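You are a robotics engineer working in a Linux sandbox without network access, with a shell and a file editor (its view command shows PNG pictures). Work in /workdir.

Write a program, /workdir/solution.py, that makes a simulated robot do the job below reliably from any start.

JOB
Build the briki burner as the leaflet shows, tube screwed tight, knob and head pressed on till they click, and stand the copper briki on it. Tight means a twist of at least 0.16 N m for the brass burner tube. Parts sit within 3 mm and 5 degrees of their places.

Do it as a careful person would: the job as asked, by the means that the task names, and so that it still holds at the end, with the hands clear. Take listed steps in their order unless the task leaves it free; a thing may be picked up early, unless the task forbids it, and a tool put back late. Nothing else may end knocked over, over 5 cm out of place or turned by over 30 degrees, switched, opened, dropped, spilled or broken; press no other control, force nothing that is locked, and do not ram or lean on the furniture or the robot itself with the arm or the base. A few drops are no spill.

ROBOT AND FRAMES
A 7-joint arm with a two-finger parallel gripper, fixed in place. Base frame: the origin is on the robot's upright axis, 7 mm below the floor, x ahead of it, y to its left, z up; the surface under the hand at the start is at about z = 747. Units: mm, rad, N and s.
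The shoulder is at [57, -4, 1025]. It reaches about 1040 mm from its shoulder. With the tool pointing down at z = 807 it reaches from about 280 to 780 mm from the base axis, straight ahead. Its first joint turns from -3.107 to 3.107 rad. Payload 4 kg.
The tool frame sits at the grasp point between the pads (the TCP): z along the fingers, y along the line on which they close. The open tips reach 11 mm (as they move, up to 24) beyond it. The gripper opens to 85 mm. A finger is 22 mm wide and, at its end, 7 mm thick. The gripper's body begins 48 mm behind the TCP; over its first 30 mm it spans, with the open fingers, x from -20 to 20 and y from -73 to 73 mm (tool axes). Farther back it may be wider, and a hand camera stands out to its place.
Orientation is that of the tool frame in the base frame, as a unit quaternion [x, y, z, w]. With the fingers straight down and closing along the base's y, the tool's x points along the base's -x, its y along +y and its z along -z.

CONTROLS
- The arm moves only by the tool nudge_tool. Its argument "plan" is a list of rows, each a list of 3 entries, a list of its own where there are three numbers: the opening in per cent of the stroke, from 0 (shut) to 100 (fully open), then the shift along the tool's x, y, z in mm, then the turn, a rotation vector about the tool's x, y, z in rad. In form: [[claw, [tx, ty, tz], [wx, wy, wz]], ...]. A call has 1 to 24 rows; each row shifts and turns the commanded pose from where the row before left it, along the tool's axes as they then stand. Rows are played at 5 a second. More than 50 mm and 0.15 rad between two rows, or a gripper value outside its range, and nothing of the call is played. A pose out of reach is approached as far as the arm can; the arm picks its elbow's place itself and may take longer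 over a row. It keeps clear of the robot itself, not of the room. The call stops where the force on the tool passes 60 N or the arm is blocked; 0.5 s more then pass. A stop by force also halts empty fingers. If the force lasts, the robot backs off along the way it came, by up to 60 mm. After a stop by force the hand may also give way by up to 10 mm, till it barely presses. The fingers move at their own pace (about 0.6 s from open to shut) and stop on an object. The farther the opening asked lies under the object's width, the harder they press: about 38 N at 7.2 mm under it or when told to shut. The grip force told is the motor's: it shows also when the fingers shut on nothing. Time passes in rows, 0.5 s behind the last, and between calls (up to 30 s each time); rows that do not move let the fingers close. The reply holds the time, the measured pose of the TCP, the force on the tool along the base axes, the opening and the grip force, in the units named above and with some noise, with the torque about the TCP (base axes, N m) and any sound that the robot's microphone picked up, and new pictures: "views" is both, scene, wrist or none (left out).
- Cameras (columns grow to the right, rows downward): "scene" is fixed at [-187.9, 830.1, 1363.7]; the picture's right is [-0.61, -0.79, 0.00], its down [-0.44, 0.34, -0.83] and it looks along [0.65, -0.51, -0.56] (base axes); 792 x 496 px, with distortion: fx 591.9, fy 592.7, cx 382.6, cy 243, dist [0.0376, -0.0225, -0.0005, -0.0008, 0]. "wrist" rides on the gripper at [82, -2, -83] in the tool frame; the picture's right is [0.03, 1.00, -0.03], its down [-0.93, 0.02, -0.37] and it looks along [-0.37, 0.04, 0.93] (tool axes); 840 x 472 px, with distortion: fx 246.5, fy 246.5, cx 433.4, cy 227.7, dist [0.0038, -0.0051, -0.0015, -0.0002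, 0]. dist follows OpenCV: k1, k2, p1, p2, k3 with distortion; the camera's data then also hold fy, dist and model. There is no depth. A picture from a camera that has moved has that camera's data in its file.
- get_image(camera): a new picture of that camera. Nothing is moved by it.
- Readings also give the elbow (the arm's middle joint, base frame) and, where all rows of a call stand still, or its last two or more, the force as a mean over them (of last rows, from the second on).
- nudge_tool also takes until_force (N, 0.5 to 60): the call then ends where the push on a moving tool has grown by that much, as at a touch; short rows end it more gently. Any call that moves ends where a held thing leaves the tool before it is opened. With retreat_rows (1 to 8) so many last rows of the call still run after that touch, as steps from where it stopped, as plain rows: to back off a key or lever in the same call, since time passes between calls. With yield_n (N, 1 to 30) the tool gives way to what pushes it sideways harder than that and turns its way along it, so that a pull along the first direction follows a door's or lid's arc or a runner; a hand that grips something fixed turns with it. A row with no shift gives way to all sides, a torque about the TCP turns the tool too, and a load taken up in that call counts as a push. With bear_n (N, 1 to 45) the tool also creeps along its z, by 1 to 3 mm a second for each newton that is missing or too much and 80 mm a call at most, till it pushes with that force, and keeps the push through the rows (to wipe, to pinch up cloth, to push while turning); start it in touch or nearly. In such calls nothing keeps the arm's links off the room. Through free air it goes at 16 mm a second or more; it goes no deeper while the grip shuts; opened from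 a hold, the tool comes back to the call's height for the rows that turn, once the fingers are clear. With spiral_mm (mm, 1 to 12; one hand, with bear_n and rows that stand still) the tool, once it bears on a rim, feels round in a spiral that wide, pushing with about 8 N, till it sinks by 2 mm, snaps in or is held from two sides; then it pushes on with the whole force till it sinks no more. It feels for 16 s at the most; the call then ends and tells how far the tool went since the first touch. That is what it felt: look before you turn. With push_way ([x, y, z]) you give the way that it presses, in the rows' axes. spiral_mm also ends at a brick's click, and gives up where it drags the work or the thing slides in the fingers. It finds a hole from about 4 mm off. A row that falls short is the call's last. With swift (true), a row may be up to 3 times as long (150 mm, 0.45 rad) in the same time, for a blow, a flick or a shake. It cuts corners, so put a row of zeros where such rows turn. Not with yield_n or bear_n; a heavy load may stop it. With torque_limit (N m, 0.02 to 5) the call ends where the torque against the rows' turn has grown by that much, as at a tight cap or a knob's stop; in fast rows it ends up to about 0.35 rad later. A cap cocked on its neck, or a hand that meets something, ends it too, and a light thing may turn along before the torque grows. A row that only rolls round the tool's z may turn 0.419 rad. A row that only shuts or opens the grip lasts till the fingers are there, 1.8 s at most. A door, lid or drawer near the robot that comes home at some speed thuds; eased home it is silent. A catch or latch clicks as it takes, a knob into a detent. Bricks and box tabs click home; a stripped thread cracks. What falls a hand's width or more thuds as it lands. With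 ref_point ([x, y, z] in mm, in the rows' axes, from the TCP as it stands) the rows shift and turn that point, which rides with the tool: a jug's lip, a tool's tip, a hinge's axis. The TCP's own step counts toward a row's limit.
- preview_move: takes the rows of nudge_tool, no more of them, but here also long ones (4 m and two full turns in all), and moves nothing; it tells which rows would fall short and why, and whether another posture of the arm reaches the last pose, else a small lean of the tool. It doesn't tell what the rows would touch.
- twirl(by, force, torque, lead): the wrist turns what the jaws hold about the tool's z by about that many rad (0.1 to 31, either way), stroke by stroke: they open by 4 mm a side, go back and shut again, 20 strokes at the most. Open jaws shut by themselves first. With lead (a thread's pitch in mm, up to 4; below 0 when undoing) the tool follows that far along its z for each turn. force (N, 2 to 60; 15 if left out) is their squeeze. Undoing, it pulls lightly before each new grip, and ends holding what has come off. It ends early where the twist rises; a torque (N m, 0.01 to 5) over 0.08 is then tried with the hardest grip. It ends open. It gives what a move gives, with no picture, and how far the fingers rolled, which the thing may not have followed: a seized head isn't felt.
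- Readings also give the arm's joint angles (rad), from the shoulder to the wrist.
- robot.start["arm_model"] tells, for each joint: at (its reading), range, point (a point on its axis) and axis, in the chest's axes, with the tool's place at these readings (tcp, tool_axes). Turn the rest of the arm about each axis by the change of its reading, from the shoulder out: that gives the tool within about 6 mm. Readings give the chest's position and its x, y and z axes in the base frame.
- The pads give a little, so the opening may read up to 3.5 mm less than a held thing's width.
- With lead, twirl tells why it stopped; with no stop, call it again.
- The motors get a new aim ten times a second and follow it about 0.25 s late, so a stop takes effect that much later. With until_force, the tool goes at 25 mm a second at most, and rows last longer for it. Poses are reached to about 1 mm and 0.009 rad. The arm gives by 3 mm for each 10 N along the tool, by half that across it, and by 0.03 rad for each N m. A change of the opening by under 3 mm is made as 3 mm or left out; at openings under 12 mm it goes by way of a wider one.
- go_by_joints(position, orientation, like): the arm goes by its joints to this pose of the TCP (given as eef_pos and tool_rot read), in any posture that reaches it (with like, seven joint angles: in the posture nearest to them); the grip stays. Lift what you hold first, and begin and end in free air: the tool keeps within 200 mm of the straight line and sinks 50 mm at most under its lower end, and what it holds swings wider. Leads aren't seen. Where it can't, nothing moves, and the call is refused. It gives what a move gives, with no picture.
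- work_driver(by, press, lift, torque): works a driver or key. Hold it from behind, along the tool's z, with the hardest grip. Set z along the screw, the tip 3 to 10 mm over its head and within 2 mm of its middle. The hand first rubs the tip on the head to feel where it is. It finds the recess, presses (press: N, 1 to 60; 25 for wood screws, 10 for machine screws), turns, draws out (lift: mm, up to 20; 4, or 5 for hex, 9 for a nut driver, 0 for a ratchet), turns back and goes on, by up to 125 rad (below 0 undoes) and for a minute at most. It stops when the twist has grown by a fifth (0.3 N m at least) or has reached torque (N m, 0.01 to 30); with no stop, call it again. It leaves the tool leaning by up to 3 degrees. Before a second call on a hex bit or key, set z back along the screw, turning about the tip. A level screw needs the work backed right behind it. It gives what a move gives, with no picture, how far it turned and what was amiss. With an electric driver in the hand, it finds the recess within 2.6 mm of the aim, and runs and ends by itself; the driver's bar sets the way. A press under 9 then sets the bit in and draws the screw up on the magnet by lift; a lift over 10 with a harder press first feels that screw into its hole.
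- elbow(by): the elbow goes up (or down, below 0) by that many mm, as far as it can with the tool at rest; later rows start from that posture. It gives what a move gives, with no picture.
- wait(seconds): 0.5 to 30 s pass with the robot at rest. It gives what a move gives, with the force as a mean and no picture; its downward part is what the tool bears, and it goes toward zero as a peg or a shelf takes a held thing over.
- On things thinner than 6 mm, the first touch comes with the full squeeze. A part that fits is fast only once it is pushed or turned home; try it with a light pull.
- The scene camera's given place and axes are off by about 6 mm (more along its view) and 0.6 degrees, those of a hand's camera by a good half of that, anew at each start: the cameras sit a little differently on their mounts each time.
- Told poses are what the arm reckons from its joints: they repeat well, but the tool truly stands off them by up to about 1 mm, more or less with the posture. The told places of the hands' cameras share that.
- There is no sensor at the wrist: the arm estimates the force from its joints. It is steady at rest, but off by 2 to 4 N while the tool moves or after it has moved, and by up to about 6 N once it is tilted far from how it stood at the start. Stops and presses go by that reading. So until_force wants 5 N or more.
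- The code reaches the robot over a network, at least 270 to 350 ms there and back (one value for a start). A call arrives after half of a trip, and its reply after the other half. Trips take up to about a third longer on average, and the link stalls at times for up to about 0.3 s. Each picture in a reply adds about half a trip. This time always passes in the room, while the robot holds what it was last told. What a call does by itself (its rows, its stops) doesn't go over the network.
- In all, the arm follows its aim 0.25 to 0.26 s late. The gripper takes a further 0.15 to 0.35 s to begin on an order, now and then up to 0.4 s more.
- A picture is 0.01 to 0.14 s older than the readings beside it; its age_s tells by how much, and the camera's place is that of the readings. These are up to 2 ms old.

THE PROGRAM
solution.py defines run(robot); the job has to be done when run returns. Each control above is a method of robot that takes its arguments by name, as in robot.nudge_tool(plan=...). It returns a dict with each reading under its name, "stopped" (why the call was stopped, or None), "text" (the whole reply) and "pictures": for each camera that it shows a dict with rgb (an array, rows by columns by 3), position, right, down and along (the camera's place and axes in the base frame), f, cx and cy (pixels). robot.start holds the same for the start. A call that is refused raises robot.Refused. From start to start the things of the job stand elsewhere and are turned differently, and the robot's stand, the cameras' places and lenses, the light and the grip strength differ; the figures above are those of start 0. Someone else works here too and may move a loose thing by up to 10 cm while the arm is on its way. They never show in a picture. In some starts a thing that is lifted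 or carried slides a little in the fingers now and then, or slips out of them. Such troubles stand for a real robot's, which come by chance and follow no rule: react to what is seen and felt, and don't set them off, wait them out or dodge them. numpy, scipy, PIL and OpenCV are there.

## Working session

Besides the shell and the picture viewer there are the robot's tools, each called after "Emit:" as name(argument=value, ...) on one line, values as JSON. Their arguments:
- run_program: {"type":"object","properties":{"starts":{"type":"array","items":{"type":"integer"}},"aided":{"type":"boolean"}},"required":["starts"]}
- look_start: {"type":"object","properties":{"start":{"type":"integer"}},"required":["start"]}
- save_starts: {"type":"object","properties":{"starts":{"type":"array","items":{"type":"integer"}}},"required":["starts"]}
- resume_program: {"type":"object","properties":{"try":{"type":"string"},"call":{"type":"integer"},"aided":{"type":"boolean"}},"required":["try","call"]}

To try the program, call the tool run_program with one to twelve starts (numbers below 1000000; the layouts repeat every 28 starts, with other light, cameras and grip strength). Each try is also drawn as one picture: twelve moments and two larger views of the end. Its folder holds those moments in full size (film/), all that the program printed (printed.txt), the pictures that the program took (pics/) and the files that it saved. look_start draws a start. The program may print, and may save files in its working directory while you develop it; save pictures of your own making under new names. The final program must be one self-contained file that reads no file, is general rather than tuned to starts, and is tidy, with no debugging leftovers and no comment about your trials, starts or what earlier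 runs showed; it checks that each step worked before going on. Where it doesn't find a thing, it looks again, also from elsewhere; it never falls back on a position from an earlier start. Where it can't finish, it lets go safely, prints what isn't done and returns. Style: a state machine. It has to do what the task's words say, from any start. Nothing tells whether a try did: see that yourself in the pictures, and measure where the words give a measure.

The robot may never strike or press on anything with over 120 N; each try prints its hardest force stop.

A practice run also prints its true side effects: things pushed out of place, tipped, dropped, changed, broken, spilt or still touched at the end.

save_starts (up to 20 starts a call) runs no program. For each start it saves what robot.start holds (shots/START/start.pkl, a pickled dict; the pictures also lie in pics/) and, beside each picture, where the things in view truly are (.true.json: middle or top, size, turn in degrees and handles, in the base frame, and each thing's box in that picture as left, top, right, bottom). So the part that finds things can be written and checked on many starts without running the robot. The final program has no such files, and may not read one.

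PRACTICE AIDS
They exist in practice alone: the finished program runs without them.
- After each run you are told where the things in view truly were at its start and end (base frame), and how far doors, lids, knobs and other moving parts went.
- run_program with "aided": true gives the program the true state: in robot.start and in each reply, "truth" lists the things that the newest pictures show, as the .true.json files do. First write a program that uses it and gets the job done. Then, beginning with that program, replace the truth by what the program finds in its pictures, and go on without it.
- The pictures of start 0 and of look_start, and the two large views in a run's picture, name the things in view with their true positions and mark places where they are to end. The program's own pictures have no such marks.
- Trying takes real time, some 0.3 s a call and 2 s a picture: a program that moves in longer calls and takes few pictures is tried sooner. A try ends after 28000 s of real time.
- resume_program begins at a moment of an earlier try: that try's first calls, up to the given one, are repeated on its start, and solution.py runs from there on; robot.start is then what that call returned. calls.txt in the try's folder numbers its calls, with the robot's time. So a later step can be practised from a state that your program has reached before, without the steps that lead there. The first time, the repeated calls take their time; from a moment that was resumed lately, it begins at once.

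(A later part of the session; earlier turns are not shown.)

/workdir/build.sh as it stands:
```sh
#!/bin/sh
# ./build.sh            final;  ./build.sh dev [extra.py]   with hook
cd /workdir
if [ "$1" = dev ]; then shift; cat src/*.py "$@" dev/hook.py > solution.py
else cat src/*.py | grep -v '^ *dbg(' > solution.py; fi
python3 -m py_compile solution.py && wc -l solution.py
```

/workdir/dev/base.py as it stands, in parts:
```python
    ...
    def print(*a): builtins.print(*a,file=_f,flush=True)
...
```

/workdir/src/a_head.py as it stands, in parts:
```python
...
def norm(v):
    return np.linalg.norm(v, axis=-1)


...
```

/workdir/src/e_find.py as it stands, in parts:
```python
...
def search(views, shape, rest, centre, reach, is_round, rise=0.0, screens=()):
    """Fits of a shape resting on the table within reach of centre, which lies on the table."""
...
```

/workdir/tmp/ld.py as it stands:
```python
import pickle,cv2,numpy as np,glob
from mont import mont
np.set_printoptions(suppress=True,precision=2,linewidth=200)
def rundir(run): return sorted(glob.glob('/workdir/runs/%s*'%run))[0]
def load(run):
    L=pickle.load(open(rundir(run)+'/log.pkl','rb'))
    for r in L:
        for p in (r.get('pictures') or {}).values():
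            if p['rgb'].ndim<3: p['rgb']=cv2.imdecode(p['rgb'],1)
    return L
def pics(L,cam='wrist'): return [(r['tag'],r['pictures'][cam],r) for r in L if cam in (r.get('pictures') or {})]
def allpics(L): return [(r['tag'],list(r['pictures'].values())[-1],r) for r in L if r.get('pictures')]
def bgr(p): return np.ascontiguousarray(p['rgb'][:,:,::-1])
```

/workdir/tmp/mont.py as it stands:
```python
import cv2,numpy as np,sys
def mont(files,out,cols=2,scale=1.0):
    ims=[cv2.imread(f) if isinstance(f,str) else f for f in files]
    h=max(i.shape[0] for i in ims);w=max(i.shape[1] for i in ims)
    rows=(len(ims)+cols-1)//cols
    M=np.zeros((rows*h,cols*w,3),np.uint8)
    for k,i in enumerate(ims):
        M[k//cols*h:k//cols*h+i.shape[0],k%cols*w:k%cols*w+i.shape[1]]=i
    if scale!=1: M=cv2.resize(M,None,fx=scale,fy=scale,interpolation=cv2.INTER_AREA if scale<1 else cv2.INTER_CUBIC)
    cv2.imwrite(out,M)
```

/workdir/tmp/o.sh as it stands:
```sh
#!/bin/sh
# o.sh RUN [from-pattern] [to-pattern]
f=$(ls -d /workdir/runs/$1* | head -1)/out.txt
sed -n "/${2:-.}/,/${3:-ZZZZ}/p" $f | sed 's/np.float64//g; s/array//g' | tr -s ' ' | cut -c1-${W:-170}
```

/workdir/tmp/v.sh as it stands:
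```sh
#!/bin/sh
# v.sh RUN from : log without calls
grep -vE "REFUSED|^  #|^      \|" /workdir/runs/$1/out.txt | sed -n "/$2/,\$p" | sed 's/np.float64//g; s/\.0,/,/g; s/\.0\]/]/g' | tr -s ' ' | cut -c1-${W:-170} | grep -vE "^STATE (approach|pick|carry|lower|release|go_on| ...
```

Emit:
resume_program(try="056_start163", call=277, aided=true)

```text
start 163: the program ran to its end; ended at 930 s after 109 calls; force stops 0; side effects: none; picture: runs/059_start163/film.png
truly, at the start (base frame, mm): blue burner tank middle [555.0, 347.0, 780.0], turned 60.0 degrees; steel wind shield middle [272.0, 463.0, 750.0], turned 137.0 degrees; black pot support middle [721.0, 244.0, 799.0], turned -174.0 degrees; black pot support middle [726.0, 201.0, 799.0], turned -174.0 degrees; black pot support middle [730.0, 158.0, 799.0], turned -174.0 degrees; copper briki middle [566.0, 153.0, 798.0], turned 54.0 degrees; black valve knob middle [393.0, 348.0, 752.0], turned -44.0 degrees; brass burner tube middle [381.0, 529.0, 755.0], turned 92.0 degrees; brass burner head middle [334.0, 374.0, 752.0], turned -34.0 degrees
truly, at the end (base frame, mm): blue burner tank middle [555.0, 347.0, 780.0], turned 60.0 degrees; steel wind shield middle [556.0, 347.0, 860.0], turned 16.0 degrees; black pot support middle [518.0, 368.0, 839.0], turned 150.0 degrees; black pot support middle [555.0, 304.0, 839.0], turned -90.0 degrees; black pot support middle [592.0, 368.0, 839.0], turned 30.0 degrees; copper briki middle [594.0, 369.0, 944.0], turned 30.0 degrees; black valve knob middle [600.0, 321.0, 804.0], turned 0.0 degrees; brass burner tube middle [555.0, 347.0, 837.0], turned 59.0 degrees; brass burner head middle [555.0, 347.0, 865.0], turned -66.0 degrees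; small parts block middle [708.0, 202.0, 756.0], turned -175.0 degrees
```

```bash
cd /workdir; tmp/v.sh 059_start163 "STATE" | grep "^grasp\|PRINT\|^height" | tr '\n' ';'; ./build.sh dev; rm -rf keep/src060; cp -r src keep/src060; df -h /workdir | tail -1
```

```text
height 14.3 entry 20.6;height 13.0;PRINT support 3: it did not go into its seat;PRINT support 3: there is no way to put it there;height -7.2 entry 0.0;grasp seats inf None;grasp stands 1.60 0.92;height 23.0 entry 20.6;height 3.6;grasp seats 1.14 0.00;height 31.5 entry 25.8;height 5.9;PRINT support 3: in its place;grasp seats 0.32 0.00;height 0.3 entry 0.0;PRINT briki: in its place;PRINT The burner is built and the briki stands on it.;2218 solution.py
/dev/vda        252G  6.4G   75G   8% /
```

Emit:
run_program(starts=[168,169,170,171,172,173,174,175,176,177,178,179], aided=true)

```text
start 168: the program ran to its end; ended at 692 s after 266 calls; force stops 0; side effects: none; picture: runs/060_start168/film.png
truly, at the start (base frame, mm): blue burner tank middle [469.0, 463.0, 785.0], turned -52.0 degrees; steel wind shield middle [198.0, 496.0, 756.0], turned -61.0 degrees; black pot support middle [535.0, 336.0, 804.0], turned -27.0 degrees; black pot support middle [554.0, 374.0, 804.0], turned -27.0 degrees; black pot support middle [574.0, 412.0, 804.0], turned -27.0 degrees; copper briki middle [317.0, 340.0, 803.0], turned -100.0 degrees; black valve knob middle [252.0, 387.0, 757.0], turned -21.0 degrees; brass burner tube middle [349.0, 538.0, 760.0], turned 141.0 degrees; brass burner head middle [387.0, 581.0, 757.0], turned 62.0 degrees; small parts block middle [570.0, 366.0, 761.0], turned -27.0 degrees
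truly, at the end (base frame, mm): blue burner tank middle [469.0, 462.0, 785.0], turned -51.0 degrees; steel wind shield middle [468.0, 462.0, 865.0], turned 21.0 degrees; black pot support middle [475.0, 420.0, 844.0], turned -81.0 degrees; black pot support middle [502.0, 490.0, 844.0], turned 39.0 degrees; black pot support middle [429.0, 479.0, 844.0], turned 159.0 degrees; copper briki middle [474.0, 418.0, 948.0], turned -80.0 degrees; black valve knob middle [428.0, 430.0, 809.0], turned -138.0 degrees; brass burner tube middle [469.0, 462.0, 842.0], turned 161.0 degrees; brass burner head middle [469.0, 462.0, 870.0], turned 9.0 degrees; small parts block middle [570.0, 366.0, 761.0], turned -27.0 degrees; briki burner leaflet middle [665.0, 698.0, 888.0], turned -46.0 degrees

start 169: the program ran to its end; ended at 620 s after 229 calls; force stops 0; side effects: none; picture: runs/060_start169/film.png
truly, at the start (base frame, mm): blue burner tank middle [495.0, 357.0, 768.0], turned -21.0 degrees; steel wind shield middle [461.0, 621.0, 742.0], turned -132.0 degrees; black pot support middle [640.0, 158.0, 784.0], turned -9.0 degrees; black pot support middle [645.0, 194.0, 784.0], turned -9.0 degrees; black pot support middle [651.0, 231.0, 784.0], turned -9.0 degrees; copper briki middle [847.0, 307.0, 783.0], turned -98.0 degrees; black valve knob middle [495.0, 522.0, 744.0], turned -3.0 degrees; brass burner tube middle [610.0, 431.0, 746.0], turned -96.0 degrees; brass burner head middle [536.0, 200.0, 744.0], turned -139.0 degrees; pepper mill middle [365.0, 496.0, 825.0], turned 101.0 degrees; small parts block middle [660.0, 192.0, 747.0], turned -9.0 degrees
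truly, at the end (base frame, mm): blue burner tank middle [495.0, 357.0, 768.0], turned -21.0 degrees; steel wind shield middle [495.0, 357.0, 837.0], turned -171.0 degrees; black pot support middle [518.0, 328.0, 819.0], turned -51.0 degrees; black pot support middle [508.0, 391.0, 819.0], turned 69.0 degrees; black pot support middle [458.0, 352.0, 819.0], turned -171.0 degrees; copper briki middle [518.0, 326.0, 909.0], turned -51.0 degrees; black valve knob middle [479.0, 315.0, 789.0], turned -10.0 degrees; brass burner tube middle [495.0, 357.0, 817.0], turned -103.0 degrees; brass burner head middle [495.0, 357.0, 842.0], turned -162.0 degrees; pepper mill middle [365.0, 496.0, 825.0], turned 101.0 degrees; small parts block middle [659.0, 192.0, 747.0], turned -8.0 degrees

start 170: the program ran to its end; ended at 673 s after 265 calls; force stops 0; side effects: none; picture: runs/060_start170/film.png
truly, at the start (base frame, mm): blue burner tank middle [579.0, 355.0, 775.0], turned -37.0 degrees; steel wind shield middle [407.0, 479.0, 748.0], turned 59.0 degrees; black pot support middle [554.0, 181.0, 791.0], turned -59.0 degrees; black pot support middle [587.0, 201.0, 791.0], turned -59.0 degrees; black pot support middle [620.0, 220.0, 791.0], turned -59.0 degrees; copper briki middle [730.0, 119.0, 790.0], turned -145.0 degrees; black valve knob middle [671.0, 412.0, 750.0], turned 73.0 degrees; brass burner tube middle [479.0, 280.0, 752.0], turned -141.0 degrees; brass burner head middle [537.0, 74.0, 750.0], turned -81.0 degrees; small parts block middle [595.0, 187.0, 753.0], turned -59.0 degrees; tumbler middle [350.0, 334.0, 786.0], turned 144.0 degrees
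truly, at the end (base frame, mm): blue burner tank middle [579.0, 354.0, 775.0], turned -44.0 degrees; steel wind shield middle [579.0, 354.0, 846.0], turned 119.0 degrees; black pot support middle [606.0, 382.0, 827.0], turned 46.0 degrees; black pot support middle [541.0, 364.0, 827.0], turned 166.0 degrees; black pot support middle [590.0, 318.0, 827.0], turned -73.0 degrees; copper briki middle [589.0, 316.0, 920.0], turned -76.0 degrees; black valve knob middle [547.0, 321.0, 796.0], turned 62.0 degrees; brass burner tube middle [579.0, 354.0, 826.0], turned -88.0 degrees; brass burner head middle [579.0, 354.0, 851.0], turned -81.0 degrees; small parts block middle [595.0, 187.0, 753.0], turned -59.0 degrees; tumbler middle [350.0, 334.0, 786.0], turned 144.0 degrees; briki burner leaflet middle [777.0, 557.0, 877.0], turned -47.0 degrees

start 171: the program ran to its end; ended at 739 s after 274 calls; force stops 0; side effects: none; picture: runs/060_start171/film.png
truly, at the start (base frame, mm): blue burner tank middle [398.0, 256.0, 784.0], turned 22.0 degrees; steel wind shield middle [571.0, 392.0, 756.0], turned 168.0 degrees; black pot support middle [698.0, 164.0, 802.0], turned 161.0 degrees; black pot support middle [684.0, 125.0, 802.0], turned 161.0 degrees; black pot support middle [671.0, 87.0, 802.0], turned 161.0 degrees; copper briki middle [541.0, 177.0, 801.0], turned 36.0 degrees; black valve knob middle [345.0, 464.0, 757.0], turned 1.0 degrees; brass burner tube middle [310.0, 405.0, 760.0], turned -147.0 degrees; brass burner head middle [532.0, 530.0, 757.0], turned 67.0 degrees; brass thumb nut middle [107.0, 568.0, 756.0], turned -100.0 degrees
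truly, at the end (base frame, mm): blue burner tank middle [441.0, 323.0, 784.0], turned 13.0 degrees; steel wind shield middle [441.0, 323.0, 860.0], turned -45.0 degrees; black pot support middle [479.0, 311.0, 839.0], turned -17.0 degrees; black pot support middle [432.0, 362.0, 839.0], turned 103.0 degrees; black pot support middle [411.0, 295.0, 839.0], turned -137.0 degrees; copper briki middle [481.0, 311.0, 938.0], turned -17.0 degrees; black valve knob middle [451.0, 275.0, 806.0], turned -22.0 degrees; brass burner tube middle [441.0, 323.0, 838.0], turned 79.0 degrees; brass burner head middle [441.0, 323.0, 865.0], turned -56.0 degrees

start 172: the program ran to its end; ended at 652 s after 269 calls; force stops 0; side effects: none; picture: runs/060_start172/film.png
truly, at the start (base frame, mm): blue burner tank middle [469.0, 477.0, 780.0], turned -119.0 degrees; steel wind shield middle [381.0, 600.0, 754.0], turned -56.0 degrees; black pot support middle [644.0, 242.0, 796.0], turned -101.0 degrees; black pot support middle [681.0, 234.0, 796.0], turned -101.0 degrees; black pot support middle [719.0, 227.0, 796.0], turned -101.0 degrees; copper briki middle [550.0, 360.0, 795.0], turned -148.0 degrees; black valve knob middle [223.0, 524.0, 755.0], turned -85.0 degrees; brass burner tube middle [456.0, 272.0, 758.0], turned 158.0 degrees; brass burner head middle [366.0, 406.0, 755.0], turned 64.0 degrees
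truly, at the end (base frame, mm): blue burner tank middle [469.0, 477.0, 780.0], turned -126.0 degrees; steel wind shield middle [469.0, 478.0, 851.0], turned -93.0 degrees; black pot support middle [434.0, 462.0, 832.0], turned -156.0 degrees; black pot support middle [473.0, 515.0, 832.0], turned 84.0 degrees; black pot support middle [499.0, 455.0, 832.0], turned -36.0 degrees; copper briki middle [432.0, 461.0, 924.0], turned -157.0 degrees; black valve knob middle [432.0, 504.0, 801.0], turned 164.0 degrees; brass burner tube middle [469.0, 477.0, 830.0], turned 57.0 degrees; brass burner head middle [469.0, 477.0, 855.0], turned 72.0 degrees; briki burner leaflet middle [640.0, 645.0, 873.0], turned -55.0 degrees

start 173: the program ran to its end; ended at 701 s after 285 calls; force stops 0; side effects: none; picture: runs/060_start173/film.png
truly, at the start (base frame, mm): blue burner tank middle [539.0, 345.0, 771.0], turned 147.0 degrees; steel wind shield middle [348.0, 359.0, 743.0], turned 171.0 degrees; black pot support middle [541.0, 155.0, 788.0], turned -46.0 degrees; black pot support middle [570.0, 182.0, 788.0], turned -46.0 degrees; black pot support middle [598.0, 210.0, 788.0], turned -46.0 degrees; copper briki middle [759.0, 150.0, 787.0], turned -73.0 degrees; black valve knob middle [504.0, 78.0, 745.0], turned 75.0 degrees; brass burner tube middle [503.0, 214.0, 748.0], turned 65.0 degrees; brass burner head middle [437.0, 164.0, 745.0], turned 84.0 degrees; blue trough lid middle [316.0, 519.0, 750.0], turned 58.0 degrees; brass thumb nut middle [56.0, 477.0, 745.0], turned -15.0 degrees; batter sieve middle [250.0, 592.0, 746.0], turned 47.0 degrees; batter trough middle [190.0, 635.0, 758.0], turned 47.0 degrees; small parts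 block middle [581.0, 171.0, 748.0], turned -46.0 degrees; brass thumb nut middle [19.0, 560.0, 745.0], turned 0.0 degrees
truly, at the end (base frame, mm): blue burner tank middle [539.0, 345.0, 771.0], turned 147.0 degrees; steel wind shield middle [539.0, 346.0, 845.0], turned 137.0 degrees; black pot support middle [517.0, 312.0, 825.0], turned -123.0 degrees; black pot support middle [521.0, 380.0, 825.0], turned 117.0 degrees; black pot support middle [578.0, 344.0, 825.0], turned -3.0 degrees; copper briki middle [521.0, 382.0, 922.0], turned 118.0 degrees; black valve knob middle [565.0, 385.0, 793.0], turned 101.0 degrees; brass burner tube middle [539.0, 345.0, 824.0], turned 128.0 degrees; brass burner head middle [539.0, 345.0, 849.0], turned 81.0 degrees; briki burner leaflet middle [796.0, 457.0, 874.0], turned -33.0 degrees; small parts block middle [581.0, 171.0, 748.0], turned -46.0 degrees

start 174: the program ran to its end; ended at 673 s after 258 calls; force stops 0; side effects: none; picture: runs/060_start174/film.png
truly, at the start (base frame, mm): blue burner tank middle [609.0, 334.0, 767.0], turned 118.0 degrees; steel wind shield middle [413.0, 478.0, 739.0], turned -58.0 degrees; black pot support middle [607.0, 138.0, 785.0], turned -40.0 degrees; black pot support middle [634.0, 169.0, 785.0], turned -40.0 degrees; black pot support middle [660.0, 201.0, 785.0], turned -40.0 degrees; copper briki middle [790.0, 242.0, 784.0], turned -49.0 degrees; black valve knob middle [369.0, 384.0, 740.0], turned 87.0 degrees; brass burner tube middle [707.0, 445.0, 743.0], turned 130.0 degrees; brass burner head middle [509.0, 203.0, 740.0], turned 179.0 degrees; small parts block middle [646.0, 159.0, 744.0], turned -40.0 degrees
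truly, at the end (base frame, mm): blue burner tank middle [608.0, 333.0, 767.0], turned 117.0 degrees; steel wind shield middle [608.0, 334.0, 843.0], turned -77.0 degrees; black pot support middle [571.0, 314.0, 823.0], turned -152.0 degrees; black pot support middle [610.0, 374.0, 823.0], turned 87.0 degrees; black pot support middle [642.0, 311.0, 823.0], turned -33.0 degrees; copper briki middle [608.0, 376.0, 923.0], turned 89.0 degrees; black valve knob middle [652.0, 356.0, 789.0], turned 69.0 degrees; brass burner tube middle [608.0, 333.0, 821.0], turned 106.0 degrees; brass burner head middle [608.0, 333.0, 848.0], turned 175.0 degrees; small parts block middle [645.0, 158.0, 744.0], turned -40.0 degrees

start 175: the program ran to its end; ended at 725 s after 293 calls; force stops 0; side effects: none; picture: runs/060_start175/film.png
truly, at the start (base frame, mm): blue burner tank middle [442.0, 230.0, 768.0], turned 152.0 degrees; steel wind shield middle [381.0, 528.0, 740.0], turned 61.0 degrees; black pot support middle [647.0, 271.0, 786.0], turned -103.0 degrees; black pot support middle [687.0, 261.0, 786.0], turned -103.0 degrees; black pot support middle [727.0, 252.0, 786.0], turned -103.0 degrees; copper briki middle [584.0, 60.0, 785.0], turned -177.0 degrees; black valve knob middle [492.0, 485.0, 742.0], turned -62.0 degrees; brass burner tube middle [562.0, 339.0, 745.0], turned -50.0 degrees; brass burner head middle [279.0, 339.0, 742.0], turned 5.0 degrees; blue trough lid middle [319.0, 591.0, 747.0], turned 40.0 degrees; batter sieve middle [272.0, 646.0, 742.0], turned 40.0 degrees; batter trough middle [218.0, 695.0, 753.0], turned 40.0 degrees; brass thumb nut middle [77.0, 606.0, 741.0], turned -25.0 degrees
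truly, at the end (base frame, mm): blue burner tank middle [441.0, 230.0, 768.0], turned 152.0 degrees; steel wind shield middle [442.0, 230.0, 845.0], turned 137.0 degrees; black pot support middle [482.0, 231.0, 824.0], turned 2.0 degrees; black pot support middle [423.0, 194.0, 825.0], turned -118.0 degrees; black pot support middle [419.0, 264.0, 825.0], turned 122.0 degrees; copper briki middle [420.0, 266.0, 924.0], turned 121.0 degrees; black valve knob middle [464.0, 274.0, 791.0], turned -75.0 degrees

start 176: the program ran to its end; ended at 656 s after 279 calls; force stops 0; side effects: none; picture: runs/060_start176/film.png
truly, at the start (base frame, mm): blue burner tank middle [424.0, 516.0, 768.0], turned 77.0 degrees; steel wind shield middle [313.0, 265.0, 742.0], turned -113.0 degrees; black pot support middle [413.0, 165.0, 785.0], turned -39.0 degrees; black pot support middle [438.0, 195.0, 785.0], turned -39.0 degrees; black pot support middle [462.0, 225.0, 785.0], turned -39.0 degrees; copper briki middle [662.0, 308.0, 784.0], turned 10.0 degrees; black valve knob middle [548.0, 375.0, 743.0], turned 130.0 degrees; brass burner tube middle [305.0, 426.0, 746.0], turned 47.0 degrees; brass burner head middle [357.0, 332.0, 743.0], turned 32.0 degrees; brass thumb nut middle [21.0, 533.0, 743.0], turned -48.0 degrees; brass thumb nut middle [-13.0, 586.0, 743.0], turned -54.0 degrees
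truly, at the end (base frame, mm): blue burner tank middle [425.0, 516.0, 768.0], turned 72.0 degrees; steel wind shield middle [425.0, 516.0, 840.0], turned -100.0 degrees; black pot support middle [433.0, 478.0, 821.0], turned -78.0 degrees; black pot support middle [453.0, 541.0, 821.0], turned 42.0 degrees; black pot support middle [388.0, 528.0, 821.0], turned 162.0 degrees; copper briki middle [454.0, 542.0, 914.0], turned 43.0 degrees; black valve knob middle [469.0, 502.0, 789.0], turned 173.0 degrees; brass burner tube middle [425.0, 516.0, 819.0], turned -2.0 degrees; brass burner head middle [425.0, 516.0, 844.0], turned 43.0 degrees; briki burner leaflet middle [693.0, 592.0, 860.0], turned -42.0 degrees; blue trough lid middle [267.0, 602.0, 749.0], turned 59.0 degrees

start 177: the program ran to its end; ended at 625 s after 272 calls; force stops 0; side effects: none; picture: runs/060_start177/film.png
truly, at the start (base frame, mm): blue burner tank middle [470.0, 186.0, 783.0], turned 122.0 degrees; steel wind shield middle [290.0, 342.0, 757.0], turned -96.0 degrees; black pot support middle [610.0, 144.0, 799.0], turned -54.0 degrees; black pot support middle [641.0, 167.0, 799.0], turned -54.0 degrees; black pot support middle [672.0, 189.0, 799.0], turned -54.0 degrees; copper briki middle [790.0, 78.0, 798.0], turned 37.0 degrees; black valve knob middle [354.0, 430.0, 758.0], turned -11.0 degrees; brass burner tube middle [602.0, 327.0, 761.0], turned 128.0 degrees; brass burner head middle [486.0, 372.0, 758.0], turned -143.0 degrees; brass thumb nut middle [125.0, 471.0, 758.0], turned -8.0 degrees; brass thumb nut middle [35.0, 504.0, 758.0], turned -23.0 degrees; batter trough middle [185.0, 639.0, 773.0], turned 46.0 degrees; batter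 sieve middle [244.0, 596.0, 760.0], turned 46.0 degrees; blue trough lid middle [341.0, 546.0, 764.0], turned 23.0 degrees; brass nozzle middle [-14.0, 652.0, 780.0], turned -44.0 degrees; nozzle bar middle [116.0, 703.0, 765.0], turned 56.0 degrees
truly, at the end (base frame, mm): blue burner tank middle [468.0, 186.0, 783.0], turned 106.0 degrees; steel wind shield middle [469.0, 186.0, 853.0], turned -126.0 degrees; black pot support middle [432.0, 176.0, 834.0], turned -164.0 degrees; black pot support middle [495.0, 159.0, 835.0], turned -44.0 degrees; black pot support middle [478.0, 222.0, 834.0], turned 75.0 degrees; copper briki middle [479.0, 224.0, 926.0], turned 75.0 degrees; black valve knob middle [512.0, 198.0, 804.0], turned -57.0 degrees; brass burner tube middle [468.0, 186.0, 833.0], turned 6.0 degrees; brass burner head middle [468.0, 186.0, 858.0], turned -158.0 degrees; small parts block middle [650.0, 154.0, 761.0], turned -54.0 degrees

start 178: the program ran to its end; ended at 726 s after 292 calls; force stops 0; side effects: none; picture: runs/060_start178/film.png
truly, at the start (base frame, mm): blue burner tank middle [493.0, 406.0, 775.0], turned -40.0 degrees; steel wind shield middle [297.0, 568.0, 749.0], turned -51.0 degrees; black pot support middle [506.0, 223.0, 792.0], turned -35.0 degrees; black pot support middle [527.0, 254.0, 792.0], turned -35.0 degrees; black pot support middle [548.0, 285.0, 792.0], turned -35.0 degrees; copper briki middle [689.0, 337.0, 791.0], turned 167.0 degrees; black valve knob middle [603.0, 444.0, 751.0], turned 58.0 degrees; brass burner tube middle [407.0, 331.0, 753.0], turned -154.0 degrees; brass burner head middle [295.0, 334.0, 751.0], turned 8.0 degrees; green coffee pack middle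 [462.0, -238.0, 763.0], turned -49.0 degrees; small parts block middle [540.0, 245.0, 754.0], turned -35.0 degrees
truly, at the end (base frame, mm): blue burner tank middle [493.0, 406.0, 775.0], turned -40.0 degrees; steel wind shield middle [493.0, 406.0, 846.0], turned -77.0 degrees; black pot support middle [517.0, 434.0, 827.0], turned 50.0 degrees; black pot support middle [506.0, 370.0, 827.0], turned -70.0 degrees; black pot support middle [456.0, 412.0, 827.0], turned 170.0 degrees; copper briki middle [506.0, 370.0, 918.0], turned -69.0 degrees; black valve knob middle [464.0, 371.0, 796.0], turned 94.0 degrees; brass burner tube middle [493.0, 406.0, 825.0], turned -93.0 degrees; brass burner head middle [493.0, 406.0, 850.0], turned -3.0 degrees; small parts block middle [539.0, 246.0, 754.0], turned -35.0 degrees

start 179: the program ran to its end; ended at 1295 s after 488 calls; force stops 0; side effects: none; picture: runs/060_start179/film.png
truly, at the start (base frame, mm): blue burner tank middle [643.0, 294.0, 768.0], turned -53.0 degrees; steel wind shield middle [524.0, 490.0, 741.0], turned -157.0 degrees; black pot support middle [622.0, 28.0, 785.0], turned -77.0 degrees; black pot support middle [661.0, 37.0, 785.0], turned -77.0 degrees; black pot support middle [700.0, 46.0, 785.0], turned -77.0 degrees; copper briki middle [793.0, 89.0, 784.0], turned 132.0 degrees; black valve knob middle [549.0, 234.0, 742.0], turned 22.0 degrees; brass burner tube middle [837.0, 218.0, 745.0], turned 134.0 degrees; brass burner head middle [574.0, 181.0, 742.0], turned -44.0 degrees; brass thumb nut middle [202.0, 510.0, 742.0], turned -49.0 degrees; blue trough lid middle [376.0, 498.0, 748.0], turned 49.0 degrees; brass thumb nut middle [133.0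, 544.0, 742.0], turned -88.0 degrees; batter sieve middle [353.0, 602.0, 743.0], turned 39.0 degrees; batter trough middle [299.0, 652.0, 758.0], turned 39.0 degrees
truly, at the end (base frame, mm): blue burner tank middle [643.0, 294.0, 768.0], turned -60.0 degrees; steel wind shield middle [643.0, 294.0, 842.0], turned 176.0 degrees; black pot support middle [642.0, 254.0, 822.0], turned -90.0 degrees; black pot support middle [677.0, 313.0, 822.0], turned 30.0 degrees; black pot support middle [609.0, 314.0, 822.0], turned 150.0 degrees; copper briki middle [641.0, 252.0, 919.0], turned -90.0 degrees; black valve knob middle [601.0, 270.0, 790.0], turned -25.0 degrees; brass burner tube middle [643.0, 294.0, 821.0], turned 131.0 degrees; brass burner head middle [643.0, 294.0, 847.0], turned -45.0 degrees
```

```bash
cd /workdir; tmp/s.sh 060; cat tmp/s.sh
```

```text
060_start168 L0 t692 F26 snaps2 ref0 briki off2.8 yaw1 tilt0 dz 1 1 -0 -0 -1,-1,-1 -1
     1 heard: thud
     1 tube: it slipped out of the fingers
060_start169 L1 t620 F16 snaps2 ref1 briki off1.6 yaw0 tilt0 dz 1 1 -0 0 -0,-0,-0 0
060_start170 L2 t673 F31 snaps2 ref0 briki off0.7 yaw-2 tilt1 dz 0 0 -1 -1 -1,-1,-1 -1
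     1 briki: it slipped out of the fingers
060_start171 L3 t739 F24 snaps2 ref0 briki off0.4 yaw0 tilt0 dz 1 1 0 0 -1,-1,-1 -0
     1 knob: the tank's sockets were not made out
060_start172 L4 t652 F21 snaps2 ref1 briki off0.9 yaw-1 tilt0 dz 1 1 -0 0 -0,-0,-0 0
060_start173 L5 t701 F36 snaps2 ref0 briki off1.5 yaw1 tilt0 dz -0 0 -1 -0 -1,-1,-1 -0
060_start174 L6 t672 F15 snaps2 ref0 briki off0.8 yaw2 tilt0 dz 1 1 -0 -0 0,0,0 -0
     2 support 2: the tank is no longer where it was seen
060_start175 L7 t724 F33 snaps2 ref0 briki off1.1 yaw-1 tilt0 dz 0 1 -0 -0 -1,-1,-1 -0
     1 tube: it slipped out of the fingers
060_start176 L8 t656 F26 snaps2 ref0 briki off1.1 yaw1 tilt0 dz 0 1 -0 0 -1,-1,-1 0
060_start177 L9 t625 F40 snaps2 ref1 briki off0.9 yaw-1 tilt0 dz 1 1 0 1 0,0,0 0
     1 tube: turned by 22 rad, to a twist of 0.28 N m
060_start178 L10 t726 F41 snaps2 ref0 briki off1.2 yaw1 tilt0 dz 0 -0 -1 -0 -1,-1,-1 -1
060_start179 L11 t1295 F43 snaps2 ref0 briki off2.2 yaw0 tilt0 dz 1 1 -1 -0 -1,-1,-0 -0
     1 heard: thud
     1 tube: it slipped out of the fingers
     1 tube: it was not found
     4 tube: the fingers did not close on it
     3 tube: it is no longer where it was seen
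     1 tube: the fingers did not close on it
#!/bin/sh
# summary of a batch
cd /workdir/tmp; python3 fin.py "$@"
```

```bash
cd /workdir; tmp/v.sh 060_start168 "STATE centre briki" | cut -c1-140; echo; tmp/v.sh 060_start179 "STATE centre briki" | cut -c1-140; echo; W=150 tmp/v.sh 060_start179 "STATE choose tube" | grep -v "^tank\|^spot drum\|^spot block\|^slots\|^spot briki\|^spot head\|^spot shield" | sed '/STATE screw/,$d' | head -90; cat tmp/fin.py
```

```text
STATE centre briki
centre [ 0.48 -0.23 0. 0. ] q 0.87 n 203 in 0.78 ERR [ 0.1 -0.7 0. ] -0.5 tilt 0
grasp seats 0.29 0.00
sight briki [ 0.39 0.17 0. -0.01] q 0.78 in 0.97 shown 0.94 ERR [ 0.4 -1.2 -0.1] -0.7 tilt 0
sight briki [ 0.15 -0.11 0. -0. ] q 0.71 in 0.95 shown 0.75 ERR [ 0.6 -1.3 -0.1] -1.3 tilt 0
 TRUE briki [ 0.07 -1.48 2.09] tilt 1 vs 0 w 61.6
tank [0. 0. 0. 0.] q 0.00 n 0 shown 0.00 ERR [ 0.1 -0.7 0. ] -0.5 tilt 0
drum [-0.84 -0.37 0. 0. ] q 0.92 n 60 in 0.82
height 1.0 entry 0.0
 TRUE briki [-0.26 -0.9 1.87] tilt 1 vs 0 w 61.6
STATE check briki
seated briki [ 1.59 0.93 0. -0.02] q 0.67 in 0.98 shown 0.73 1 ERR [ 0.9 -1.1 1. ] -1.4 tilt 1
seated briki [ 1.25 0.83 0. -0.03] q 0.77 in 0.99 shown 0.84 2 ERR [ 0.6 -1.2 1. ] -0.6 tilt 1
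centre [-0.73 -0.38 0. 0. ] q 0.90 n 189 in 0.82 ERR [-0.7 -1.1 0. ] -0.5 tilt 0
seated briki [ 1.97 1.24 0. -0.04] q 0.75 in 0.99 shown 0.88 3 ERR [ 0.5 -1.2 1. ] -0.5 tilt 1
check [1.97 1.24 0. ] False
grasp seats 0.31 0.00
sight briki [ 0.01 0.22 0. -0.02] q 0.69 in 0.98 shown 0.94 ERR [ 0.6 -1. 1. ] -0.9 tilt 1
sight briki [ 0.36 -0.31 0. -0.02] q 0.67 in 0.98 shown 0.75 ERR [ 0.9 -1.3 1. ] -1.2 tilt 1
 TRUE briki [ 0.43 -0.72 0.36] tilt 1 vs 0 w 61.9
tank [0. 0. 0. 0.] q 0.00 n 0 shown 0.00 ERR [-0.7 -1.1 0. ] -0.5 tilt 0
drum [-0.11 0.08 0. 0. ] q 0.95 n 65 in 0.82
height -0.3 entry 0.0
 TRUE briki [ 0.88 -0.51 0.46] tilt 0 vs 0 w 61.9
STATE check briki
seated briki [-1.08 0.16 0. 0.01] q 0.69 in 0.97 shown 0.73 1 ERR [ 1. -1. 1.] -1.7 tilt 0
seated briki [-1.34 0.21 0. 0.01] q 0.78 in 0.98 shown 0.85 2 ERR [ 0.8 -0.9 1. ] -0.6 tilt 0
centre [-0.01 0.17 0. 0. ] q 0.89 n 189 in 0.83 ERR [-0.7 -0.9 0. ] -0.5 tilt 0
seated briki [-1.33 0.12 0. 0.01] q 0.76 in 0.99 shown 0.89 3 ERR [ 0.8 -0.9 1. ] -0.5 tilt 0
check [-1.33 0.12 0. ] False
PRINT briki: in its place
STATE finish briki
PRINT The burner is built and the briki stands on it.

STATE centre briki
centre [0.03 0.06 0. 0. ] q 0.84 n 179 in 0.85 ERR [-0.4 -0. 0. ] -0.5 tilt 0
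grasp seats 0.89 0.26
sight briki [ 0.07 -0.15 0. 0.01] q 0.76 in 0.98 shown 0.98 ERR [0.5 0.7 1. ] 0.7 tilt 0
sight briki [0.29 0.04 0. 0.01] q 0.82 in 0.96 shown 0.80 ERR [0.7 0.7 1. ] 0.6 tilt 0
 TRUE briki [0.85 0.3 0.85] tilt 0 vs 0 w 56.4
tank [0. 0. 0. 0.] q 0.00 n 0 shown 0.00 ERR [-0.4 -0. 0. ] -0.5 tilt 0
drum [ 0.44 -0.85 0. 0. ] q 0.95 n 55 in 0.94
height -0.3 entry 0.0
 TRUE briki [0.43 0.43 0.47] tilt 0 vs 0 w 56.4
STATE check briki
seated briki [ 0.32 1.23 0. -0.02] q 0.72 in 0.98 shown 0.82 1 ERR [ 0.2 -0.1 0.8] 0.7 tilt 0
seated briki [ 0.36 1.13 0. -0.01] q 0.76 in 0.99 shown 0.90 2 ERR [ 0.3 -0.2 0.8] 0.7 tilt 0
centre [-0.14 -0.84 0. 0. ] q 0.95 n 183 in 0.87 ERR [-0.5 -0.9 0. ] -0.5 tilt 0
seated briki [ 0.51 1.92 0. -0.01] q 0.75 in 0.99 shown 0.93 3 ERR [ 0.3 -0.2 0.8] 0.6 tilt 0
check [0.51 1.92 0. ] False
grasp seats 0.39 0.13
sight briki [ 0.4 0.18 0. -0. ] q 0.70 in 0.98 shown 0.83 ERR [ 0.7 -0.1 0.8] -0.2 tilt 0
sight briki [ 0.16 0.11 0. -0.02] q 0.74 in 0.98 shown 0.72 ERR [0.8 0. 0.8] -0.9 tilt 0
 TRUE briki [-0.31 -1.21 0.86] tilt 0 vs 0 w 57.1
tank [0. 0. 0. 0.] q 0.00 n 0 shown 0.00 ERR [-0.5 -0.9 0. ] -0.5 tilt 0
drum [-0.4 0.16 0. 0. ] q 1.00 n 69 in 0.88
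height 0.1 entry 0.0
 TRUE briki [-0.72 -0.11 0.52] tilt 0 vs 0 w 57.1
STATE check briki
seated briki [-0.3 0.35 0. -0. ] q 0.74 in 0.98 shown 0.68 1 ERR [1.2 0.2 0.8] -1.2 tilt 0
seated briki [-0.73 0.18 0. 0.01] q 0.78 in 0.99 shown 0.83 2 ERR [0.8 0. 0.8] -0.3 tilt 0
centre [-0.41 0.29 0. 0. ] q 0.95 n 193 in 0.86 ERR [-0.9 -0.6 0. ] -0.5 tilt 0
seated briki [-0.24 -0.07 0. -0. ] q 0.74 in 0.99 shown 0.87 3 ERR [0.8 0.1 0.8] -0.3 tilt 0
check [-0.24 -0.07 0. ] False
PRINT briki: in its place
STATE finish briki
PRINT The burner is built and the briki stands on it.

grasp seats inf None
grasp stands 2.24 0.92
sight tube [0.53 0.15 0. 0.01] q 0.75 in 0.98 shown 1.00 ERR [ 0.5 -1. 0.2] -0.9 tilt 98
sight tube [ 0.42 -0.03 0. 0.01] q 0.73 in 0.98 shown 1.00 ERR [ 0.8 -1.1 0.2] -0.5 tilt 98
PRINT tube: it slipped out of the fingers
STATE find tube
spot tube []
spot tube []
spot tube []
propped tube [577.88 180.41 743.37] 25 0.63 ERR [ 133.8 -343.6 16.9] 108.7 tilt 79
spot tube []
propped tube [568.43 186.18 764.5 ] 156 0.61 ERR [ 143.8 -351. -13.3] -56.6 tilt 79
STATE survey tube
STATE take_stock tube
spot tube []
propped tube [656.48 286.49 766.42] 29 0.18 ERR [ 208.9 -239.8 39.1] 125.5 tilt 79
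propped tube [797.22 44.11 732.99] 50 0.36 ERR [ 379.1 -474.3 -0.8] 9.0 tilt 79
PRINT tube: it was not found
STATE find tube
spot tube []
spot tube []
spot tube []
propped tube [573.35 176.73 742.38] 33 0.61 ERR [ 145.9 -342. 14.2] 30.2 tilt 79
spot tube []
propped tube [578.37 183.73 756.84] 150 0.63 ERR [ 134.6 -359.2 -19.7] -158.7 tilt 79
STATE survey tube
STATE take_stock tube
spot tube [([456, 513, 749], 98, 0.3)] ERR [ 1.7 1.3 -6.8] 104.6 tilt 79
grasp seats inf None
grasp stands inf None
grasp beds 3.14 2.49
sight tube [1.32 0.51 0. 0.11] q 0.81 in 0.98 shown 1.00 ERR [ 0.9 -0.6 -6.8] 111.2 tilt 79
sight tube [ 0.02 -0.58 0. -0. ] q 0.83 in 0.98 shown 1.00 ERR [ 0.9 -1.1 -6.8] 111.1 tilt 79
PRINT tube: the fingers did not close on it
STATE find tube
STATE survey tube
STATE take_stock tube
spot tube [([449, 519, 733], 0, 0.32), ([458, 512, 749], 98, 0.28)] ERR [ 15.1 -13.2 9.4] 0.0 tilt 79
grasp seats 0.77 0.00
sight tube [-0.15 0.07 0. 0. ] q 0.38 in 0.94 shown 1.00 ERR [12.9 -8. 9.4] 0.0 tilt 79
sight tube [-1.13 1.19 0. 0. ] q 0.36 in 0.88 shown 1.00 ERR [ 8.4 -2.2 9.4] 0.0 tilt 79
PRINT tube: the fingers did not close on it
STATE find tube
spot tube [([460, 531, 733], 0, 0.48), ([467, 523, 749], 98, 0.39)] ERR [ 14.1 -13. 10.4] 0.0 tilt 80
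spot tube [([460, 531, 733], 0, 0.39), ([468, 523, 749], 98, 0.31)] ERR [ 13.9 -12.8 10.4] 0.0 tilt 80
spot tube [([467, 523, 749], 98, 0.28), ([460, 531, 733], 0, 0.27)] ERR [ 1.4 -1.4 -5.8] 99.9 tilt 80
propped tube [466.51 524.08 750.22] 83 0.77 ERR [ 0.4 -0.3 2.8] 99.7 tilt 80
grasp seats inf None
grasp stands inf None
grasp beds 4.62 3.14
sight tube [-1.6 1.83 0. 0.01] q 0.61 in 0.91 shown 1.00 ERR [-1.4 1.3 2.8] 100.2 tilt 80
sight tube [ 1.79 -1.32 0. 0. ] q 0.51 in 0.91 shown 1.00 ERR [ 0.4 -0.1 2.8] 100.4 tilt 80
PRINT tube: the fingers did not close on it
STATE find tube
spot tube [([478, 532, 749], 98, 0.41), ([468, 536, 733], 0, 0.34)] ERR [ 1.7 -0.4 -2.8] 92.6 tilt 86
spot tube [([478, 532, 749], 98, 0.38), ([467, 537, 733], 0, 0.25)] ERR [ 2. -1.2 -2.8] 94.2 tilt 86
spot tube [([478, 532, 749], 98, 0.34)] ERR [ 1.5 -1. -2.8] 93.6 tilt 86
propped tube [476.99 532.39 749.19] 87 0.79 ERR [ 0.8 -0.1 2.9] 93.2 tilt 86
grasp seats inf None
grasp stands inf None
grasp beds 4.51 2.36
sight tube [ 0.01 -0.66 0. 0.01] q 0.97 in 0.96 shown 0.52 ERR [ 0.7 -1. 2.9] 93.7 tilt 86
sight tube [-0.31 0.06 0. -0.01] q 0.88 in 0.98 shown 0.68 ERR [ 0.5 -0.8 2.9] 93.3 tilt 86
PRINT tube: the fingers did not close on it
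STATE find tube
STATE survey tube
STATE take_stock tube
spot tube [([132, 545, 733], 0, 0.28), ([477, 532, 749], 98, 0.27)] ERR [-318.1 1.7 13.4] 0.0 tilt 86
grasp seats 0.23 0.00
sight tube [-0.75 0.14 0. 0. ] q 0.36 in 0.80 shown 1.00 ERR [-314.2 6.3 13.4] 0.0 tilt 86
sight tube [-0.15 -0.84 0. 0. ] q 0.27 in 0.61 shown 1.00 ERR [-308.8 12.7 13.4] 0.0 tilt 86
PRINT tube: it is no longer where it was seen
STATE find tube
spot tube [([133, 545, 733], 0, 0.81)] ERR [-316.8 1.5 13.4] 0.0 tilt 86
spot tube [([133, 544, 733], 0, 0.51)] ERR [-316.5 1.5 13.4] 0.0 tilt 86
grasp seats 0.27 0.00
sight tube [-0.08 0. 0. 0. ] q 0.33 in 0.45 shown 1.00 ERR [-311.9 1.6 13.4] 0.0 tilt 86
PRINT tube: it is no longer where it was seen
STATE find tube
spot tube [([133, 544, 733], 0, 0.81)] ERR [-316.7 1.4 13.4] 0.0 tilt 86
spot tube [([134, 544, 733], 0, 0.49)] ERR [-316.5 1.4 13.4] 0.0 tilt 86
spot tube [([134, 544, 733], 0, 0.33)] ERR [-316.4 1.4 13.4] 0.0 tilt 86
propped tube [199.9 512.09 756.65] 156 0.48 ERR [-241.7 -39. -17.1] -109.2 tilt 86
spot tube [([134, 544, 733], 0, 0.34)] ERR [-316.4 1.4 13.4] 0.0 tilt 86
propped tube [200.5 511.16 756.56] 166 0.49 ERR [-244.4 -36.3 -18.9] -106.1 tilt 86
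grasp seats 0.28 0.00
sight tube [ 0.05 -0.16 0. 0. ] q 0.39 in 0.78 shown 1.00 ERR [-322.4 4.2 13.4] 0.0 tilt 86
sight tube [-0.4 0.2 0. 0. ] q 0.23 in 0.51 shown 1.00 ERR [-330. 6.6 13.4] 0.0 tilt 86
PRINT tube: it is no longer where it was seen
STATE find tube
import sys,glob,pickle,numpy as np,itertools,re
for d in [d for a in sys.argv[1:] for d in sorted(glob.glob('../runs/%s*'%a))]:
    L=pickle.load(open(d+'/log.pkl','rb'));o=open(d+'/out.txt').read();T={}
    for r in L:
        n={}
        for t in r.get('truth') or []: n.setdefault(t['name'].split()[-1],[]).append(t)
        T.update(n)
    s=d[8:]+' L%d t%.0f'%(int(d.split('start')[1])%28,L[-1]['time'])
    s+=' F%.0f snaps%d ref%d'%(max(np.linalg.norm(r['force']) for r in L),o.count('heard: snap'),o.count('REFUSED'))
    if T:
        k=T['tank'][0];sc=k['size'][0]/150;z=k['foot_top_z'][0];b=T['briki'][0];y=np.radians(b['yaw'])
        e=np.array(b['centre'][:2])-43.8*sc*np.array([np.cos(y),np.sin(y)])-k['centre'][:2]
        s+=' briki off%.1f yaw%d tilt%d dz'%(np.linalg.norm(e),(b['yaw']-k['yaw']+30+180)%360-180,b['tilt'])
        for n,h in (('knob',50.3),('tube',62.7),('shield',108.2),('head',111),('support',47),('briki',143)):
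            s+=' '+','.join('%.0f'%(t['foot_top_z'][0]-z-h*sc) for t in T[n])
    print(s)
    for l,g in itertools.groupby(l.strip(' |') for l in o.split('\n') if (l.startswith('PRINT') and not re.search('is built|: in its place|clicked home|twist of 0.25',l)) or 'Error' in l or ('heard' in l and 'snap' not in l) or 'passed its limit' in l): print('    ',len(list(g)),l.replace('PRINT ','')[:110])
```

```bash
cd /workdir/tmp; cat > t75.py <<'E'
import glob,re,numpy as np
np.set_printoptions(precision=2,suppress=True)
A={k:[] for k in('sock','pre','post','briki','briki_h','rel_post','rel_pre','rel_sock')}
E=lambda l:np.array(re.search(r'ERR \[([^\]]*)\]',l)[1].split()[:2],float)
for f in sorted(glob.glob('../runs/0[456][0256]_*/out.txt')):
    o=open(f).read()
    if 'STATE centre' not in o or 'is built' not in o or 'STATE measure' not in o: continue
    a,b=o.split('STATE centre')
    try:
        p=np.array(re.findall(r'grip<release t\d+ \[([^\]]*)\]',b)[-1].split(',')[:2],float)-[57,-4];u=p/np.linalg.norm(p);R=np.array([u,[-u[1],u[0]]])
        s=E([l for l in a.split('\n') if l.startswith('tank') and 'ERR' in l and ' n 0 ' not in l][-1]);c=[E(l) for l in b.split('\n') if l.startswith('centre') and 'ERR' in l]
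        k=E([l for l in b.split('\n') if l.startswith('seated briki')][-1])
    except Exception as e: print(f,e);continue
    for n,v in (('sock',s),('pre',c[0]),('post',c[-1]),('briki',k),('rel_post',k-c[-1]),('rel_pre',k-c[0]),('rel_sock',k-s)): A[n].append(R@v)
for n,v in A.items():
    if v: v=np.array(v);print(n,len(v),'mean',v.mean(0),'sd',v.std(0),'max',np.linalg.norm(v,axis=1).max().round(1))
E
python3 t75.py; cd ..; W=130 tmp/o.sh 060_start179 "STATE choose tube" "STATE screw" | grep -B4 "did not close" | cut -c1-140; W=150 tmp/v.sh 060_start179 "STATE choose tube" | grep -v "^tank\|^spot drum\|^spot block\|^slots\|^spot briki\|^spot head\|^spot shield" | sed '/STATE screw/,$d' | tail -n +91 | head -40; cd tmp; python3 -c "
from ld import *
L=load('060_start179');P=pics(L)
print([(k,int(p[2]['time'])) for k,p in enumerate(P) if 'approach' in p[0]])"
```

```text
../runs/045_start132/out.txt list index out of range
../runs/045_start134/out.txt list index out of range
../runs/045_start135/out.txt list index out of range
../runs/045_start136/out.txt list index out of range
../runs/045_start137/out.txt list index out of range
../runs/045_start138/out.txt list index out of range
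../runs/045_start139/out.txt list index out of range
../runs/045_start140/out.txt list index out of range
../runs/045_start142/out.txt list index out of range
../runs/052_start144/out.txt list index out of range
../runs/052_start145/out.txt list index out of range
../runs/052_start146/out.txt list index out of range
../runs/052_start147/out.txt list index out of range
../runs/052_start148/out.txt list index out of range
../runs/052_start149/out.txt list index out of range
../runs/052_start150/out.txt list index out of range
../runs/052_start151/out.txt list index out of range
../runs/052_start152/out.txt list index out of range
../runs/052_start153/out.txt list index out of range
../runs/052_start155/out.txt list index out of range
../runs/056_start156/out.txt list index out of range
../runs/056_start157/out.txt list index out of range
../runs/056_start158/out.txt list index out of range
../runs/056_start159/out.txt list index out of range
../runs/056_start160/out.txt list index out of range
../runs/056_start161/out.txt list index out of range
../runs/056_start162/out.txt list index out of range
../runs/056_start164/out.txt list index out of range
../runs/056_start165/out.txt list index out of range
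../runs/056_start166/out.txt list index out of range
../runs/056_start167/out.txt list index out of range
../runs/060_start168/out.txt list index out of range
../runs/060_start169/out.txt list index out of range
../runs/060_start170/out.txt list index out of range
../runs/060_start171/out.txt list index out of range
../runs/060_start172/out.txt list index out of range
../runs/060_start173/out.txt list index out of range
../runs/060_start174/out.txt list index out of range
../runs/060_start175/out.txt list index out of range
../runs/060_start176/out.txt list index out of range
../runs/060_start177/out.txt list index out of range
../runs/060_start178/out.txt list index out of range
../runs/060_start179/out.txt list index out of range
 #93 go<move<close_on t359 [450.2, 522.2, 798.5] F [0.3, 0.3, 1.4] w 37.9 q3 -0.05
 #94 go<feel<close_on {'until_force': 10} t362 [449.3, 522.1, 762.8] F [-1.0, -1.3, -0.4] w 37.9 q3 -0.02
 #95 grip<close_on<pick t363 [449.4, 522.1, 763.3] F [-0.9, -1.5, 0.1] w 27.6 q3 -0.02
 #96 grip<close_on<pick t365 [449.4, 522.1, 763.3] F [-1.0, -1.4, -0.1] w 38.4 q3 -0.02
PRINT tube: the fingers did not close on it
--
 #108 go<move<close_on t416 [442.1, 529.9, 813.5] F [-0.1, -0.8, 1.6] w 38.4 q3 -0.02
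 #109 go<feel<close_on {'until_force': 10} t419 [442.9, 530.1, 778.9] F [-1.1, -0.5, 3.6] w 38.4 q3 -0.02
 #110 grip<close_on<pick t421 [444.7, 531.9, 786.2] F [-0.5, 1.2, 11.1] w 0.0 q3 -0.02
 #111 grip<close_on<pick t424 [444.8, 531.9, 785.8] F [-0.6, 0.6, 2.0] w 37.9 q3 -0.03
PRINT tube: the fingers did not close on it
--
 #121 go<move<close_on t463 [447.8, 542.8, 800.6] F [-0.4, -0.2, 0.4] w 56.9 q3 -0.03
 #122 go<feel<close_on {'until_force': 10} t466 [447.3, 543.3, 765.9] F [-0.7, 1.5, 3.4] w 56.9 q3 -0.03
 #123 grip<close_on<pick t468 [447.3, 543.6, 766.2] F [-0.4, 0.5, 1.9] w 20.9 q3 -0.03
 #124 grip<close_on<pick t470 [447.3, 543.7, 766.2] F [-0.4, 0.4, 1.5] w 56.4 q3 -0.03
PRINT tube: the fingers did not close on it
--
 #134 go<move<close_on t518 [462.3, 533.2, 800.4] F [-0.2, -1.3, 0.3] w 38.4 q3 -0.07
 #135 go<feel<close_on {'until_force': 10} t521 [461.9, 533.4, 764.4] F [-0.3, 0.1, 1.5] w 38.4 q3 -0.07
 #136 grip<close_on<pick t523 [461.9, 533.4, 764.5] F [-0.4, 0.0, 1.6] w 26.4 q3 -0.07
 #137 grip<close_on<pick t525 [461.9, 533.4, 764.5] F [-0.4, 0.1, 1.7] w 37.9 q3 -0.07
PRINT tube: the fingers did not close on it
--
 #173 go<move<close_on t695 [461.1, 535.6, 799.3] F [-1.9, 0.9, 1.4] w 37.9 q3 0.01
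 #174 go<feel<close_on {'until_force': 10} t698 [461.1, 536.0, 764.1] F [-0.4, 1.2, 2.1] w 37.9 q3 0.01
 #175 grip<close_on<pick t700 [461.2, 536.0, 764.4] F [-0.3, 1.3, 2.7] w 27.6 q3 0.01
 #176 grip<close_on<pick t702 [461.2, 536.0, 764.4] F [-0.3, 1.1, 2.4] w 37.9 q3 0.01
PRINT tube: the fingers did not close on it
STATE survey tube
STATE take_stock tube
spot tube [([475, 531, 749], 98, 0.27)] ERR [ 0. 1. -2.8] 87.9 tilt 86
grasp seats inf None
grasp stands inf None
grasp beds 2.26 2.36
sight tube [0.35 1.43 0. 0.04] q 0.78 in 0.75 shown 1.00 ERR [-0.1 1.4 -2.8] 90.2 tilt 86
sight tube [ 0.72 -0.44 0. 0.01] q 0.72 in 0.81 shown 1.00 ERR [ 0.5 0.7 -2.8] 90.9 tilt 86
PRINT tube: the fingers did not close on it
STATE find tube
spot tube [([466, 536, 733], 0, 0.41), ([477, 532, 749], 98, 0.39)] ERR [17.4 -6.7 13.4] 0.0 tilt 86
spot tube [([477, 532, 749], 98, 0.34), ([465, 537, 733], 0, 0.27)] ERR [ 1.9 -1.3 -2.8] 95.3 tilt 86
spot tube [([477, 532, 749], 98, 0.33)] ERR [ 1.7 -1.1 -2.8] 94.5 tilt 86
propped tube [476.61 532.08 754.76] 95 0.78 ERR [ 1.5 -0.3 4.2] 93.9 tilt 86
grasp seats inf None
grasp stands inf None
grasp beds 2.51 1.70
sight tube [-2.19 0.63 0. 0. ] q 0.46 in 0.94 shown 1.00 ERR [-0.7 0.3 4.2] 94.0 tilt 86
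sight tube [ 2.4 -0.8 0. -0. ] q 0.47 in 0.93 shown 1.00 ERR [ 1.7 -0.4 4.2] 93.8 tilt 86
height 5.3 entry 0.0
 TRUE tube [-1.7 -0.31 3.19] tilt 90 vs 99 w 20.4
STATE find tube
spot tube [([435, 409, 749], 98, 0.75)] ERR [-0.4 0.3 0.2] 82.5 tilt 98
spot tube [([436, 408, 749], 98, 0.7)] ERR [-0.1 0. 0.2] 82.8 tilt 98
grasp seats inf None
grasp stands 1.39 1.18
sight tube [ 0. 0.05 0. -0. ] q 0.47 in 0.97 shown 1.00 ERR [1.3 4.5 0.2] 81.7 tilt 98
sight tube [-0.98 -2.61 0. 0.02] q 0.80 in 0.98 shown 1.00 ERR [0.7 1.7 0.2] 82.6 tilt 98
height 0.0 entry 0.0
 TRUE tube [ 0.03 -0.28 -1.39] tilt 2 vs 0 w 20.9
grasp seats 0.25 0.00
sight tube [-0.43 -0.82 0. 0. ] q 0.67 in 0.98 shown 1.00 ERR [-0.3 1. 0.4] 0.0 tilt 0
sight tube [ 0.04 -0.1 0. 0. ] q 0.53 in 0.98 shown 1.00 ERR [-0.2 0.9 0.4] 0.0 tilt 0
 TRUE tube [ 0.08 -0.18 -0.07] tilt 0 vs 0 w 20.9
slide -0.5 0.52 0.52
 TRUE tube [-0.17 0.16 -0.37] tilt 0 vs 0 w 20.9
slide -0.0 0.34 0.34
height 5.2 entry 11.3
 TRUE tube [-0.15 -0.22 -0.27] tilt 0 vs 0 w 20.9
[(12, 98), (13, 100), (18, 169), (19, 172), (40, 354), (41, 356), (48, 412), (49, 414), (53, 459), (54, 461), (58, 514), (59, 516), (66, 568), (67, 571), (70, 592), (75, 638), (76, 640), (83, 691), (84, 693), (88, 735), (89, 737), (92, 789), (93, 792), (94, 844), (95, 846), (100, 997), (101, 999), (104, 1026), (105, 1029), (108, 1068), (109, 1070), (113, 1120), (114, 1123), (118, 1156), (119, 1158), (126, 1212), (127, 1214), (132, 1262), (133, 1264)]
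```

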